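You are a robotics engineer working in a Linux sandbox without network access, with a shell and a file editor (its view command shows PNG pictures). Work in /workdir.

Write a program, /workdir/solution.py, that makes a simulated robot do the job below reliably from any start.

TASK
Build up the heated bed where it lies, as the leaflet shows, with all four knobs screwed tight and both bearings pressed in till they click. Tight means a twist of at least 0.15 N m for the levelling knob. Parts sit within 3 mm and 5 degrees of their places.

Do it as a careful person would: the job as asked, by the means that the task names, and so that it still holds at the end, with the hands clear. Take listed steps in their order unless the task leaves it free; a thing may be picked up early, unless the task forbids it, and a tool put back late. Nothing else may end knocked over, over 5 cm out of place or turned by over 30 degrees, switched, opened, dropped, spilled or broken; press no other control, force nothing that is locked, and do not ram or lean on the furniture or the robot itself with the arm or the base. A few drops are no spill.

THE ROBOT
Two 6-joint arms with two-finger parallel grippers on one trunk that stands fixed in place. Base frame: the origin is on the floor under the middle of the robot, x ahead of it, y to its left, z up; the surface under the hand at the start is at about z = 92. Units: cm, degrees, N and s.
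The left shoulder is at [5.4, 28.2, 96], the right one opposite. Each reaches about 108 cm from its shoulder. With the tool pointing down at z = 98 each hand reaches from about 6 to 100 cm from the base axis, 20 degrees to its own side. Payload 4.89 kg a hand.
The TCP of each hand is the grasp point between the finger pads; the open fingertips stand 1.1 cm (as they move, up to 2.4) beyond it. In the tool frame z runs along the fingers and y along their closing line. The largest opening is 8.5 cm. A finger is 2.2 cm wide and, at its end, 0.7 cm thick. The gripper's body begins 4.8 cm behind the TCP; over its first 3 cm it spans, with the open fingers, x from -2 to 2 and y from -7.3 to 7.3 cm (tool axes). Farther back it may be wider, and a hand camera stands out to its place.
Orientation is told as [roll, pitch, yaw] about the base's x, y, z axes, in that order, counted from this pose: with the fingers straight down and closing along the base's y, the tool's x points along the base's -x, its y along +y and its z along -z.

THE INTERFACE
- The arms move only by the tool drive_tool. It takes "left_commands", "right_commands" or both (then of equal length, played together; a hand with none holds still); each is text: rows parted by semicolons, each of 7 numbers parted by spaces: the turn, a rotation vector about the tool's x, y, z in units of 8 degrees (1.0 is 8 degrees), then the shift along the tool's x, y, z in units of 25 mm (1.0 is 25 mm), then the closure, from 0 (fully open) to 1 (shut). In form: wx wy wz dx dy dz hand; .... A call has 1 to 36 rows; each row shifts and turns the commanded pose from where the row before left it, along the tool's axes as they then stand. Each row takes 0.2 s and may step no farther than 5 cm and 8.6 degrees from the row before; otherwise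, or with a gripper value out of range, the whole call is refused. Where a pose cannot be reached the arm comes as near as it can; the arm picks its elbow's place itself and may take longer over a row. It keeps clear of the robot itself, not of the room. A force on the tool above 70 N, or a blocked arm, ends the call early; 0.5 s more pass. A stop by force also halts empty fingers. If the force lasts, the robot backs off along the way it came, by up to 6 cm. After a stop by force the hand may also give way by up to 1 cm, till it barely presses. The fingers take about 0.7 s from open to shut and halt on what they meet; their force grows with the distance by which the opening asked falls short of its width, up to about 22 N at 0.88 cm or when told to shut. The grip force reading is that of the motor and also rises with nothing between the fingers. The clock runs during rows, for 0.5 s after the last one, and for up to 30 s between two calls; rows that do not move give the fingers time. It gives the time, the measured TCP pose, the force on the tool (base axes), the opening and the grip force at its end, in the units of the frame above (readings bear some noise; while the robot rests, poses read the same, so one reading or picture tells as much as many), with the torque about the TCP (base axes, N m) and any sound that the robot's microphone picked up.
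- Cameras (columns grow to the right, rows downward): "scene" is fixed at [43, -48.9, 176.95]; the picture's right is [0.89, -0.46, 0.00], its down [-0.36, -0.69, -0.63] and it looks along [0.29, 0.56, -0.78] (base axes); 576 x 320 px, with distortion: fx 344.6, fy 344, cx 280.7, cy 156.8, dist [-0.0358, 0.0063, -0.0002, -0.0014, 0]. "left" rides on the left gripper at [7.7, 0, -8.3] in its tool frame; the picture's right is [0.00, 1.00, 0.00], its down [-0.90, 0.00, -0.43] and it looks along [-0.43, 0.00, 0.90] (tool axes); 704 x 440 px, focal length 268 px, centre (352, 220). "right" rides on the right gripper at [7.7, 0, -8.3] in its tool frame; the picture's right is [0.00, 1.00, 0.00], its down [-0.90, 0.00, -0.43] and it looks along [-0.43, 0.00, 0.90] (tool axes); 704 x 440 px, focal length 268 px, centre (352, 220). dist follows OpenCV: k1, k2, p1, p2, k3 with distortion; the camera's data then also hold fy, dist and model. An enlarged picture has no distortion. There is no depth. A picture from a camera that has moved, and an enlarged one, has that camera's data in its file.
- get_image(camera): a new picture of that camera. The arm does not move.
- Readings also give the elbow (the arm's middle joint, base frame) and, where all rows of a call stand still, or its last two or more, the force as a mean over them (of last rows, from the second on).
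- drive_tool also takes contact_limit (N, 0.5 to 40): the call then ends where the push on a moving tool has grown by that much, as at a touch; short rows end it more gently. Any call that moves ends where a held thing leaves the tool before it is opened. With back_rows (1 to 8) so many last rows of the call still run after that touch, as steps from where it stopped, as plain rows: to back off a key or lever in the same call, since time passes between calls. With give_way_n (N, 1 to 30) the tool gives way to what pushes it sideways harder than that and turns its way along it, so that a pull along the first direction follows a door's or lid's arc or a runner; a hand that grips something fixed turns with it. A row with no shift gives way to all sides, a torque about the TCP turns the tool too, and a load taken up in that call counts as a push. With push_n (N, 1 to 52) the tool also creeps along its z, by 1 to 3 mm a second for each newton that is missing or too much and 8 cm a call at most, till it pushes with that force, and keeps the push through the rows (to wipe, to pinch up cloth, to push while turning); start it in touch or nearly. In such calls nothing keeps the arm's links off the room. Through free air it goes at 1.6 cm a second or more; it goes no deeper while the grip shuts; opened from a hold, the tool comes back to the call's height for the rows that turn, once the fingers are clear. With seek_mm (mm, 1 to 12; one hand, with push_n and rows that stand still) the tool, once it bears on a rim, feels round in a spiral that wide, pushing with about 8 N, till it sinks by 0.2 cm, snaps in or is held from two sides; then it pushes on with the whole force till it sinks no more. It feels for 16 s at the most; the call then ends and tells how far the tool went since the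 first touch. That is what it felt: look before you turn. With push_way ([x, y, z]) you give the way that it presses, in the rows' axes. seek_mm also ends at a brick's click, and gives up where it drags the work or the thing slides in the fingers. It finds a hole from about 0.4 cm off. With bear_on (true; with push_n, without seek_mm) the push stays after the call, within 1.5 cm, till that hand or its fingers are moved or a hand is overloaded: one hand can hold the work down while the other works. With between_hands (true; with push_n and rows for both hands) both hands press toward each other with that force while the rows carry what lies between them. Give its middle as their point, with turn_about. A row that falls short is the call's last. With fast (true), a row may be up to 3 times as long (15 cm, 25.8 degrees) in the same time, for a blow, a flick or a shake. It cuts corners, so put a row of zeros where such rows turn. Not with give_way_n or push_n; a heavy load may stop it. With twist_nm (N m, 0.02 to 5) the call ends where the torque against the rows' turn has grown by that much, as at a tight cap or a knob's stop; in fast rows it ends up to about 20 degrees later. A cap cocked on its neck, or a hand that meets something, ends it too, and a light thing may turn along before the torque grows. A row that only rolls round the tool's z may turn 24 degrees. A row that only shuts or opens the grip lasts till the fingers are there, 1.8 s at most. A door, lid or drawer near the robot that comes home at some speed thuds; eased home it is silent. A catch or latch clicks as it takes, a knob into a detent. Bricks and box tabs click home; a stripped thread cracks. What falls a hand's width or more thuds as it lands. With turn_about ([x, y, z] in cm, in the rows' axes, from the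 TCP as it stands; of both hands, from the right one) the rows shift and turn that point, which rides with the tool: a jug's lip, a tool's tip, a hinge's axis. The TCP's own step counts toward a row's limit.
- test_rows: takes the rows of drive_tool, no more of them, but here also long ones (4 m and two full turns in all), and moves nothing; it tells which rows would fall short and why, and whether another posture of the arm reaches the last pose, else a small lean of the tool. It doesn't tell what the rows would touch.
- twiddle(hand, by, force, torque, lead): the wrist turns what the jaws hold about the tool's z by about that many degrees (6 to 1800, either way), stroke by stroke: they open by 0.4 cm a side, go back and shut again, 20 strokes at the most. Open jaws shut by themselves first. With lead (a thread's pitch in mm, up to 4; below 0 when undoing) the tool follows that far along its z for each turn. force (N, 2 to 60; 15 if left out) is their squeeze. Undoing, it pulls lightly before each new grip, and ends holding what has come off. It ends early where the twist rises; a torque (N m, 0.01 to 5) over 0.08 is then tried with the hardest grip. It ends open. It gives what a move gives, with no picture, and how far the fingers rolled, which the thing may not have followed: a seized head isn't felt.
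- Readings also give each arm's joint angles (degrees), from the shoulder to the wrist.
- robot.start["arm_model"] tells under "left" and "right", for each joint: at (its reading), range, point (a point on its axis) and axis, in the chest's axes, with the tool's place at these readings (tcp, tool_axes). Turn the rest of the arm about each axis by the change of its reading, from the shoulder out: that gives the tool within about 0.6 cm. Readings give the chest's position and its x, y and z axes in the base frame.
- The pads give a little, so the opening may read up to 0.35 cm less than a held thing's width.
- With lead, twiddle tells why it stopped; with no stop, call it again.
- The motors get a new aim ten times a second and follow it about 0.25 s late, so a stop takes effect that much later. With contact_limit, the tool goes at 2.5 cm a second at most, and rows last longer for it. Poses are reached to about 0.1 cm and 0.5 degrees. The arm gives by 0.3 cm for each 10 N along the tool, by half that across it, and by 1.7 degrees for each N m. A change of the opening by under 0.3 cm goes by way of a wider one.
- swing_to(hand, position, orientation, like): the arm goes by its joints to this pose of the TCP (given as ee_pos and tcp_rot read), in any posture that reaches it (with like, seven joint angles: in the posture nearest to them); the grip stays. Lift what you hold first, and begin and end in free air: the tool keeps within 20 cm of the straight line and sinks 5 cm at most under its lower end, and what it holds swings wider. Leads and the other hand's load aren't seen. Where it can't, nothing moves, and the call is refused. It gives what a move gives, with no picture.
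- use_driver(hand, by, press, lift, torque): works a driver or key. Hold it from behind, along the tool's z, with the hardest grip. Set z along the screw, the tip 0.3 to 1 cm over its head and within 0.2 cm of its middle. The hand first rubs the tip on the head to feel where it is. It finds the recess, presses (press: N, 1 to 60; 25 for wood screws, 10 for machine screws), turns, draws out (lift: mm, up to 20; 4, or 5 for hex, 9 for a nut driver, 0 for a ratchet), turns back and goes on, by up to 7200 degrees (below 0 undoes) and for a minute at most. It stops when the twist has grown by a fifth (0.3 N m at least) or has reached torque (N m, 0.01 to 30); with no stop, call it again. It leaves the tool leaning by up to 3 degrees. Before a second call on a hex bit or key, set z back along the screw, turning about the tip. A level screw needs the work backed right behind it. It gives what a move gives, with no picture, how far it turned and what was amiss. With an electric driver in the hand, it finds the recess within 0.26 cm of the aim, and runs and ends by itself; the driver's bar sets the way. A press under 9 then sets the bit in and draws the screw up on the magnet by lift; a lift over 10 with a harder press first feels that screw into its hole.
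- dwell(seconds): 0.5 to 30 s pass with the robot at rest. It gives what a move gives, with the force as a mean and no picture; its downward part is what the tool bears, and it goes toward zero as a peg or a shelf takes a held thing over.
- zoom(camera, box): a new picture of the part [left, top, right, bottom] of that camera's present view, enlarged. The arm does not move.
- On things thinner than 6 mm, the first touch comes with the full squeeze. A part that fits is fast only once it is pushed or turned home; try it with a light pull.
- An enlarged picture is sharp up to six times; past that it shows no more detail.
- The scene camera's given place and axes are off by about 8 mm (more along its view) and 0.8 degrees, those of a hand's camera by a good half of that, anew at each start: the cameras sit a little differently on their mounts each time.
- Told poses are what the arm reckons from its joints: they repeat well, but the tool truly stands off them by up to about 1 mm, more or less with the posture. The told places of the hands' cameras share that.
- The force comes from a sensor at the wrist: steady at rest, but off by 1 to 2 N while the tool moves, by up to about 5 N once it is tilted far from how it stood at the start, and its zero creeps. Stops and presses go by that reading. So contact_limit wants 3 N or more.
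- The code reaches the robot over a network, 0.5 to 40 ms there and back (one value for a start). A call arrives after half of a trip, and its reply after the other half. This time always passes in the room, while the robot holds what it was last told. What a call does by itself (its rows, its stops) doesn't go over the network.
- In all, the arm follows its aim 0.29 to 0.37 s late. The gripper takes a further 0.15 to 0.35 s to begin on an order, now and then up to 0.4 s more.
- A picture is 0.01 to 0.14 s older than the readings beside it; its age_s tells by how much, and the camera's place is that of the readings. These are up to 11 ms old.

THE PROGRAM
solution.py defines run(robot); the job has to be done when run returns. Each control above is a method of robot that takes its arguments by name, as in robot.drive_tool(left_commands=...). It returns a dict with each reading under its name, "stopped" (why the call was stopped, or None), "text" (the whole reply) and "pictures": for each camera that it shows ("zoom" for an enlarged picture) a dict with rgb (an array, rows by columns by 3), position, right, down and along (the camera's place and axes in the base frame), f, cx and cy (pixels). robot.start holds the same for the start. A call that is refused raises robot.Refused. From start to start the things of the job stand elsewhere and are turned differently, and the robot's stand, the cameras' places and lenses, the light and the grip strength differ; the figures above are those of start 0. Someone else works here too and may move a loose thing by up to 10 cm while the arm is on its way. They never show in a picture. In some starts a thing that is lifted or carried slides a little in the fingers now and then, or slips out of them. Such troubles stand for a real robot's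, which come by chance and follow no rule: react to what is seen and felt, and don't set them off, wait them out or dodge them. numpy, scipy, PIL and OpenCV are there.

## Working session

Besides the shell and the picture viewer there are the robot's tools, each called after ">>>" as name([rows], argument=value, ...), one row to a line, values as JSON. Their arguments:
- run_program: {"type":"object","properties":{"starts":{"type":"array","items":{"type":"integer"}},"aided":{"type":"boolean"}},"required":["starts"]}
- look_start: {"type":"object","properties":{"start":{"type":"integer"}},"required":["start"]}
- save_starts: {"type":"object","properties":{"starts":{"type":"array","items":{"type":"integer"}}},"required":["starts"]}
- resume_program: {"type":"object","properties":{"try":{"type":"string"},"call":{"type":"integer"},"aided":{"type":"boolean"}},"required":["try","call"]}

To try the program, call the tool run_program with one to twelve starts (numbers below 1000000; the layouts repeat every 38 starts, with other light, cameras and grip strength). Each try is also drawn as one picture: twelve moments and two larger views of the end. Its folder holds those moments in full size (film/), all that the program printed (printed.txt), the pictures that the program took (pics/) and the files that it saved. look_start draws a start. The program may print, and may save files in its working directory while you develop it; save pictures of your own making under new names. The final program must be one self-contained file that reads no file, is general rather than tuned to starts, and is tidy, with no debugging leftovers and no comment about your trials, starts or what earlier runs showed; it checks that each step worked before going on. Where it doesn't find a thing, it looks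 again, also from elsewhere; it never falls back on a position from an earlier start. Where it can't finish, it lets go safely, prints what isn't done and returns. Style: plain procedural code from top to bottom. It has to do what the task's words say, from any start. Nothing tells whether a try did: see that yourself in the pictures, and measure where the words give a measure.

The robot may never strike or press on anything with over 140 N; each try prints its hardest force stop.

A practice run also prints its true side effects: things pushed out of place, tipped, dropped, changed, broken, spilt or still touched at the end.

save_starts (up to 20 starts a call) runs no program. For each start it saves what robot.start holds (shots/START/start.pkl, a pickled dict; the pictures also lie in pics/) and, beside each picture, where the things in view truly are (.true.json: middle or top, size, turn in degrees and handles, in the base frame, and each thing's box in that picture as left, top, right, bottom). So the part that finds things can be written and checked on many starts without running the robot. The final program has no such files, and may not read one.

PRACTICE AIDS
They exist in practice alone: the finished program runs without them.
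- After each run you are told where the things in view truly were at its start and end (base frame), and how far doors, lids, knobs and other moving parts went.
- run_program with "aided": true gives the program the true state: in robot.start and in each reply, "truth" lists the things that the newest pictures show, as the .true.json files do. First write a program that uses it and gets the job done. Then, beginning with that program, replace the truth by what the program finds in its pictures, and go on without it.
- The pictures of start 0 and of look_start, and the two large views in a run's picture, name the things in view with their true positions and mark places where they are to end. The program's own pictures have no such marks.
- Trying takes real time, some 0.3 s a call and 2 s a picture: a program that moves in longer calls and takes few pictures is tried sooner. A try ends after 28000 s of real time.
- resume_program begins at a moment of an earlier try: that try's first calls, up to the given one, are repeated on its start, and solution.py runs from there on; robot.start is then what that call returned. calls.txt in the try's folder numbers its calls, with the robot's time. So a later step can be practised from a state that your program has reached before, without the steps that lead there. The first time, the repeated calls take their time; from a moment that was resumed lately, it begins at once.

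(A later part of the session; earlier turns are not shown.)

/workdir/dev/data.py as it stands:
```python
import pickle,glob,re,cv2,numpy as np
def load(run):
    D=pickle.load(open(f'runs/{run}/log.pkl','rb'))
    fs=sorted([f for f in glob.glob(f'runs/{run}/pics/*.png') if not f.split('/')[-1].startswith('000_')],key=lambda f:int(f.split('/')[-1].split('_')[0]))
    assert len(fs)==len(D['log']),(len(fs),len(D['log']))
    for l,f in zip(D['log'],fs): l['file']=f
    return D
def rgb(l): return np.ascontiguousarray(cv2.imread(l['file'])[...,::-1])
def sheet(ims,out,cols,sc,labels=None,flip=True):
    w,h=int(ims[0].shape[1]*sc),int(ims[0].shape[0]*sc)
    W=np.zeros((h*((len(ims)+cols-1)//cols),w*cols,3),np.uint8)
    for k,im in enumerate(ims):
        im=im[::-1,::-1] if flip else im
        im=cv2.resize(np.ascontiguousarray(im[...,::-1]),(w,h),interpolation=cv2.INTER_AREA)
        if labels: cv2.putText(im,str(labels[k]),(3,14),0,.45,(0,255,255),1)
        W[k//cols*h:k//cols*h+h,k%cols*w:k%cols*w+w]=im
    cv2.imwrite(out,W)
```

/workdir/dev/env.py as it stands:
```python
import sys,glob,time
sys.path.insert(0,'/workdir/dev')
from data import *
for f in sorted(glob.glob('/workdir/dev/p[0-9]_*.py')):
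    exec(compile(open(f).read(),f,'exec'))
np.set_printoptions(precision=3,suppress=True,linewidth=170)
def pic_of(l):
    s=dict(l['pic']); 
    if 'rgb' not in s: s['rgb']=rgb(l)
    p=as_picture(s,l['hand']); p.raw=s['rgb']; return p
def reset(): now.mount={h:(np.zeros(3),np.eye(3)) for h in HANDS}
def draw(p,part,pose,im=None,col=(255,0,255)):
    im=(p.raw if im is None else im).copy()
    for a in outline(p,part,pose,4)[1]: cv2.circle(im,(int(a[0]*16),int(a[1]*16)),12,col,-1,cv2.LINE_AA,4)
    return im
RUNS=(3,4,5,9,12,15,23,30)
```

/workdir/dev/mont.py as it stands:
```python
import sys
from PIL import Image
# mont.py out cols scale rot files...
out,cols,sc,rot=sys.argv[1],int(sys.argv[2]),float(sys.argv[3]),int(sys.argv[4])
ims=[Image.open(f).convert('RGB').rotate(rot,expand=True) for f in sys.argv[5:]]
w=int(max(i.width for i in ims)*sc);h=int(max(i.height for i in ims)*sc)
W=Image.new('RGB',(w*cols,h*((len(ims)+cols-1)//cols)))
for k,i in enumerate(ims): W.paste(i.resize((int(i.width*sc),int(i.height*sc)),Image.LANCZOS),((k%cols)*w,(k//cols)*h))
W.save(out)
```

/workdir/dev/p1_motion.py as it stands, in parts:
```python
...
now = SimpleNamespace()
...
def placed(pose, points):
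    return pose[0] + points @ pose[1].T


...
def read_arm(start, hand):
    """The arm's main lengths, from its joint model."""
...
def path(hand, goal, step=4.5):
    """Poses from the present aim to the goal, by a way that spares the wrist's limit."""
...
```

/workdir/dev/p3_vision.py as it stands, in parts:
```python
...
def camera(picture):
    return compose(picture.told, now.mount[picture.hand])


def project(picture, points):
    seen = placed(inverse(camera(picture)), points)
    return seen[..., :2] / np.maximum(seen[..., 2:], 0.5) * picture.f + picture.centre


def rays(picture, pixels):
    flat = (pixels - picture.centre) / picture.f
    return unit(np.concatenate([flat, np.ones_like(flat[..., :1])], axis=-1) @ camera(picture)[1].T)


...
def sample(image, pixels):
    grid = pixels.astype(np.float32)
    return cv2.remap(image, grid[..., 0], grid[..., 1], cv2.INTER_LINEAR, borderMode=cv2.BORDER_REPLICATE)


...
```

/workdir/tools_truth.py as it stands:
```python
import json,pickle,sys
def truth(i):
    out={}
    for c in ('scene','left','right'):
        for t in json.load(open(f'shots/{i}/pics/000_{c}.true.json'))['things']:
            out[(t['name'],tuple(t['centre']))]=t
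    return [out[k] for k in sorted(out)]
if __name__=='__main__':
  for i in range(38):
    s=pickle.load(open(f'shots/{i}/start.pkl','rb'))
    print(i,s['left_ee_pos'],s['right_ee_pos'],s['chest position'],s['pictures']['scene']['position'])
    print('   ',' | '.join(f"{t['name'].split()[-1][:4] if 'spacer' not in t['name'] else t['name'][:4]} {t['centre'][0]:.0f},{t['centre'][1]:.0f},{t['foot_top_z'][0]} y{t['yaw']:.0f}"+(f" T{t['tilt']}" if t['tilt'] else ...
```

View /workdir/pics/o.png

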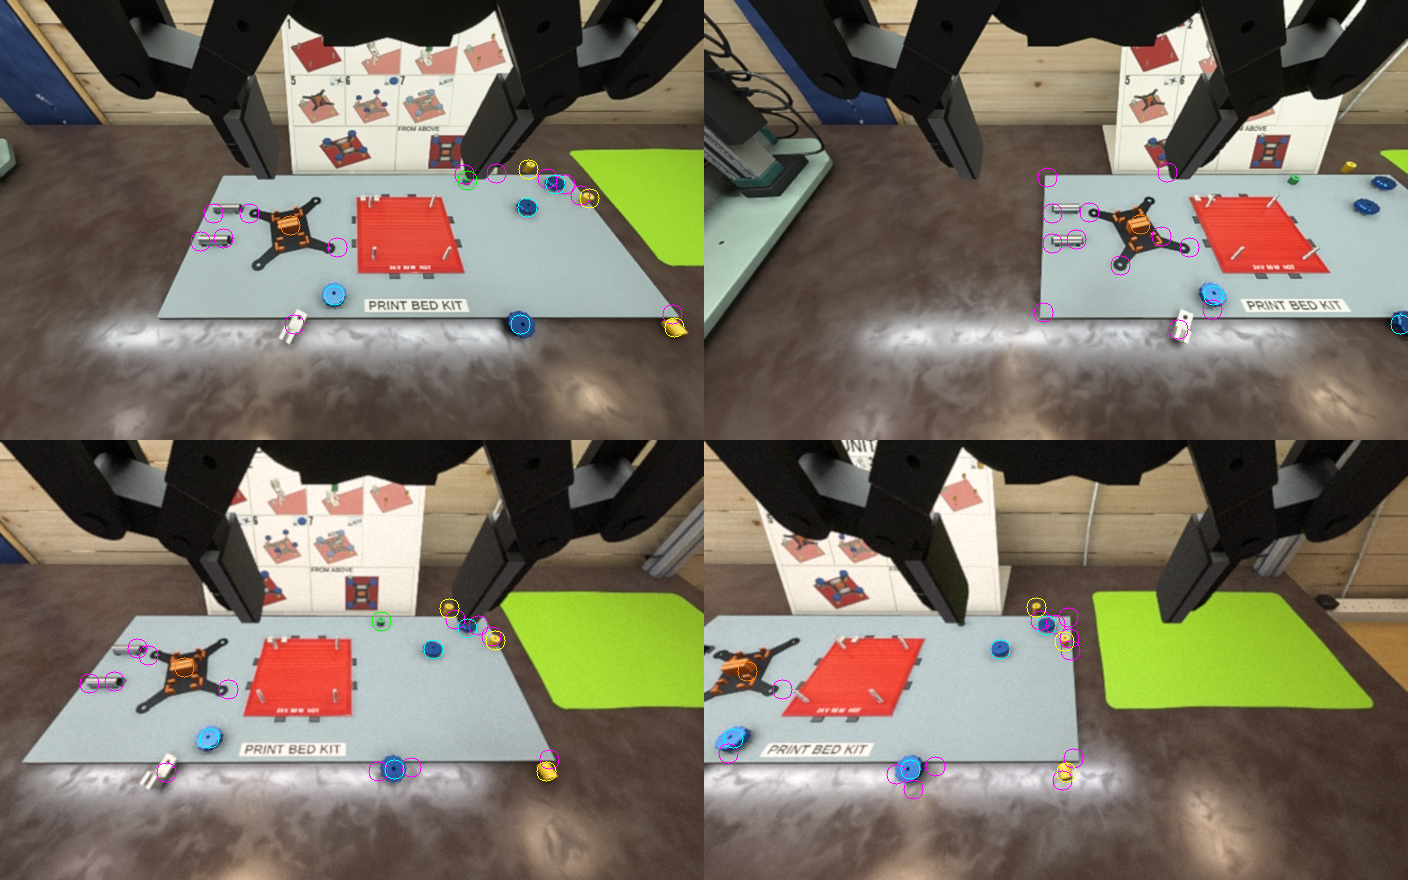

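```bash
cd /workdir; cat > dev/t_leaf.py <<'E'
exec(open('dev/env.py').read())
M=pickle.load(open('dev/mounts.pkl','rb'))
sift=cv2.SIFT_create()
for r in RUNS:
    D=load(f'010_start{r}'); now.mount=M[r]
    ps=[pic_of(l) for l in D['log'] if l['tag']=='survey']; P=[]
    F=[sift.detectAndCompute(cv2.resize(cv2.cvtColor(p.raw,cv2.COLOR_RGB2GRAY),None,fx=2,fy=2),None) for p in ps]
    for i,j in ((0,2),(0,1),(2,3)):
        for m,n in cv2.BFMatcher().knnMatch(F[i][1],F[j][1],k=2):
            if m.distance>.75*n.distance: continue
            L=[(camera(ps[k])[0],rays(ps[k],(np.array(F[k][0][q].pt)+.5)/2-.5)) for k,q in((i,m.queryIdx),(j,m.trainIdx))]
            A=sum(np.eye(3)-np.outer(w,w) for o,w in L); b=sum((np.eye(3)-np.outer(w,w))@o for o,w in L)
            X=np.linalg.solve(A+1e-9*np.eye(3),b); e=np.linalg.norm(np.cross(X-L[0][0],L[0][1]))
            X=X-D['bed']*[1,1,0]
            if e<.15 and 14<X[0]<36 and 94<X[2]<135 and abs(X[1])<25: P.append(X)
    P=np.array(P); k=np.ones(len(P),bool)
    for _ in range(5):
        c=np.linalg.lstsq(np.c_[np.ones(k.sum()),P[k,2]-92,P[k,1]],P[k,0],rcond=None)[0]; e=abs(np.c_[np.ones(len(P)),P[:,2]-92,P[:,1]]@c-P[:,0]); k=e<max(.3,2*np.median(e))
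    print(r,D['bed'],len(P),c,P[k].min(0),P[k].max(0))
s=pickle.load(open('shots/3/start.pkl','rb')); print(read_arm(s,'left')); print(np.array(s['arm_model']['left']['point']), s['arm_model']['left']['range'])
E
python dev/t_leaf.py; python dev/mont.py pics/o.png 2 1.0 0 shots/3/pics/000_scene.png shots/4/pics/000_scene.png shots/12/pics/000_scene.png shots/30/pics/000_scene.png
```

```text
3 [74.3 10.  93.2] 143 [14.729  0.586 -0.017] [ 15.709 -20.941  94.123] [ 28.673  18.974 114.876]
4 [84.3 -5.  93.2] 140 [16.035  0.52   0.028] [ 17.914 -14.227  96.034] [ 28.027  17.867 115.054]
5 [79.3 -5.  93.2] 199 [14.957  0.559  0.011] [ 16.646 -11.689  95.483] [ 28.495  19.905 115.683]
9 [79.3  0.  93.2] 250 [14.653  0.557  0.025] [ 15.435 -10.448  94.311] [ 28.577  19.822 115.617]
12 [79.3 15.  93.2] 245 [15.462  0.583  0.019] [ 16.163 -24.69   94.049] [ 28.949  14.576 115.797]
15 [74.3  5.  93.2] 205 [14.918  0.58  -0.004] [ 16.903 -18.766  95.265] [ 29.392  21.502 116.87 ]
23 [69.3  5.  93.2] 139 [14.75   0.583  0.003] [ 16.084 -14.069  94.136] [ 26.369  21.685 111.902]
30 [84.3 15.  93.2] 320 [15.188  0.58  -0.018] [ 16.472 -21.788  94.012] [ 29.566  20.961 116.073]
namespace(base=array([ 6.  , 42.  , 95.99]), length=np.float64(81.70468796324687), offset=np.float64(-13.402826000000001), wrist=np.float64(9.991887630149872), tool=np.float64(24.212751))
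[[ 6.   42.    0.  ]
 [ 1.42 28.98  0.  ]
 [ 1.42 28.98  0.  ]
 [ 3.86 42.01 42.45]
 [40.13 29.25 50.1 ]
 [35.92 17.27 50.1 ]
 [45.34 13.96 40.09]] [[-170.0, 170.0], [-95.0, 112.0], [0.0, 0.0], [2.0, 164.0], [-66.0, 273.0], [-170.0, 170.0], [-175.0, 175.0]]
```

View /workdir/pics/o.png

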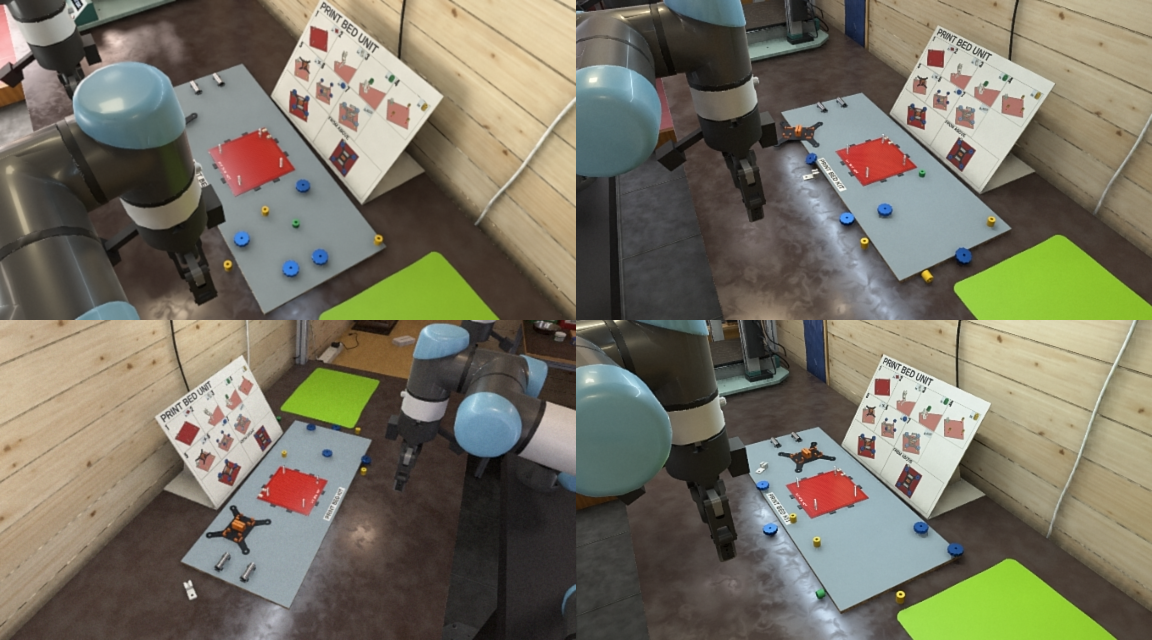

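```bash
cd /workdir; cat > dev/lay.py <<'E'
import sys; sys.path.insert(0,'/workdir')
import numpy as np
from tools_truth import truth
def layout(i):
    T=truth(i)
    be=[t['centre'] for t in T if 'bearing' in t['name']]; bed=[t['centre'] for t in T if t['name']=='heated bed']
    if bed: B=np.array(bed[0][:2]+[93.2])
    elif len(be)==2: B=np.array([min(b[0] for b in be)+2.1,be[0][1]-31,93.2])
    else: B=None
    return B,[t for t in T if 'bed' not in t['name']]
if __name__=='__main__':
    for i in range(38):
        B,T=layout(i)
        if B is None: print(i,'no bed'); continue
        far=[(t['name'][:6],round(t['centre'][0]-B[0]),round(t['centre'][1]-B[1])) for t in T if t['centre'][0]-B[0]>12.5 or t['centre'][0]-B[0]<-24 or abs(t['centre'][1]-B[1])>44]
        C=np.array([t['centre'][:2] for t in T if 'plate' not in t['name']]); d=np.linalg.norm(C[:,None]-C,axis=2)+np.eye(len(C))*99
        print(i,B[:2],len(T),round(d.min(),1),far)
E
python dev/lay.py
```

```text
0 [79.3 10. ] 12 5.4 [('long s', 23, -32)]
1 [84.3  0. ] 12 6.4 []
2 [84.3  5. ] 12 5.4 []
3 [74.3 10. ] 12 6.1 [('long s', 13, -33)]
4 [84.3 -5. ] 12 6.0 []
5 [79.3 -5. ] 12 5.6 []
6 [79.3  0. ] 12 4.8 []
7 [74.3 -5. ] 12 5.3 [('short ', 13, -17)]
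8 [84.3  0. ] 12 6.6 []
9 [79.3  0. ] 12 5.0 []
10 [84.3  5. ] 12 6.7 []
11 [69.3  0. ] 12 6.2 []
12 [79.3 15. ] 12 6.1 [('short ', 20, -33)]
13 [74.3  0. ] 12 7.0 [('levell', 1, -44), ('long s', 16, -34), ('short ', 22, -25)]
14 [74.3 10. ] 12 5.3 [('cable ', 14, 43)]
15 [74.3  5. ] 12 4.2 [('cable ', 22, 33), ('short ', 13, -1)]
16 [79.3  0. ] 12 7.0 [('levell', 24, -28)]
17 [74.3  0. ] 12 7.0 [('long s', 24, -25)]
18 [69.3  0. ] 12 4.9 []
19 [74.3 -5. ] 12 6.3 [('levell', 14, -34), ('levell', 20, -26)]
20 [74.3  5. ] 12 5.4 [('long s', 13, -22), ('long s', 21, -30)]
21 [79.3  0. ] 12 7.0 [('cable ', 19, 38), ('levell', 13, -37)]
22 [84.3 -5. ] 12 4.2 [('levell', 13, -26)]
23 [69.3  5. ] 12 5.6 [('long s', 17, -28)]
24 [74.3 10. ] 12 4.6 [('levell', 15, -31)]
25 [79.3 10. ] 12 5.1 [('levell', 13, -31)]
26 [79.3  0. ] 12 4.2 [('long s', 22, -25)]
27 [74.3  0. ] 12 4.6 []
28 [69.3  5. ] 12 5.6 [('long s', 14, -34)]
29 [79.3 10. ] 12 5.5 [('levell', 14, -28)]
30 [84.3 15. ] 12 5.7 [('levell', 14, -34)]
31 [79.3  0. ] 12 5.7 []
32 [69.3  5. ] 12 4.5 [('levell', 23, -26)]
33 [69.3 10. ] 12 5.5 []
34 [79.3  5. ] 12 6.6 []
35 [79.3  5. ] 12 5.2 [('long s', 22, -31)]
36 [69.3 10. ] 12 6.3 [('levell', 25, -27)]
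37 [79.3  0. ] 12 4.2 [('levell', 15, -34)]
```

```bash
cd /workdir; cat > dev/t_leaf2.py <<'E'
exec(open('dev/env.py').read())
M=pickle.load(open('dev/mounts.pkl','rb')); rows=[]
for r in RUNS:
    D=load(f'010_start{r}'); now.mount=M[r]; now.bed=(D['bed'],np.eye(3))
    ps=[pic_of(l) for l in D['log'] if l['tag']=='survey']; out=[]; ims=[]
    for p in ps:
        y,up=np.meshgrid(np.arange(-30,30,.25),np.arange(20,-1.2,-.25))
        px=project(p,placed(now.bed,np.dstack([15.5+.58*up,y,up])))
        ims.append((sample(p.rgb,px)*255).astype(np.uint8))
        y,up=np.meshgrid(np.arange(-30,30,.25),np.arange(2,9,.25))
        px=project(p,placed(now.bed,np.dstack([15.5+.58*up,y,up])))
        w=np.percentile(sample(p.rgb,px).min(axis=2),75,axis=0); k=y[0][w>.7*w.max()]; out.append((k.min(),k.max()))
    print(r,np.array(out).tolist()); rows+=ims
sheet(rows,'pics/o.png',4,1.3,flip=False)
E
python dev/t_leaf2.py
```

```text
3 [[-23.0, 18.25], [-22.75, 18.5], [-23.0, 11.5], [-23.5, 18.5]]
4 [[-22.25, 18.75], [-21.75, 20.0], [-22.25, 19.0], [-22.75, 18.75]]
5 [[-21.0, 20.75], [-21.0, 21.0], [-21.0, 20.75], [-21.0, 20.75]]
9 [[-21.0, 20.75], [-21.25, 21.0], [-20.75, 21.0], [-21.0, 20.75]]
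12 [[-25.75, 15.75], [-25.75, 16.5], [-26.0, 10.25], [-26.0, 15.25]]
15 [[-11.0, 21.0], [-20.75, 21.25], [-20.75, 21.0], [-21.0, 21.0]]
23 [[-13.5, 21.0], [-20.75, 22.75], [-20.75, 21.0], [-21.0, 21.0]]
30 [[-11.5, 20.5], [-20.75, 21.75], [-21.25, 20.25], [-21.5, 20.5]]
```

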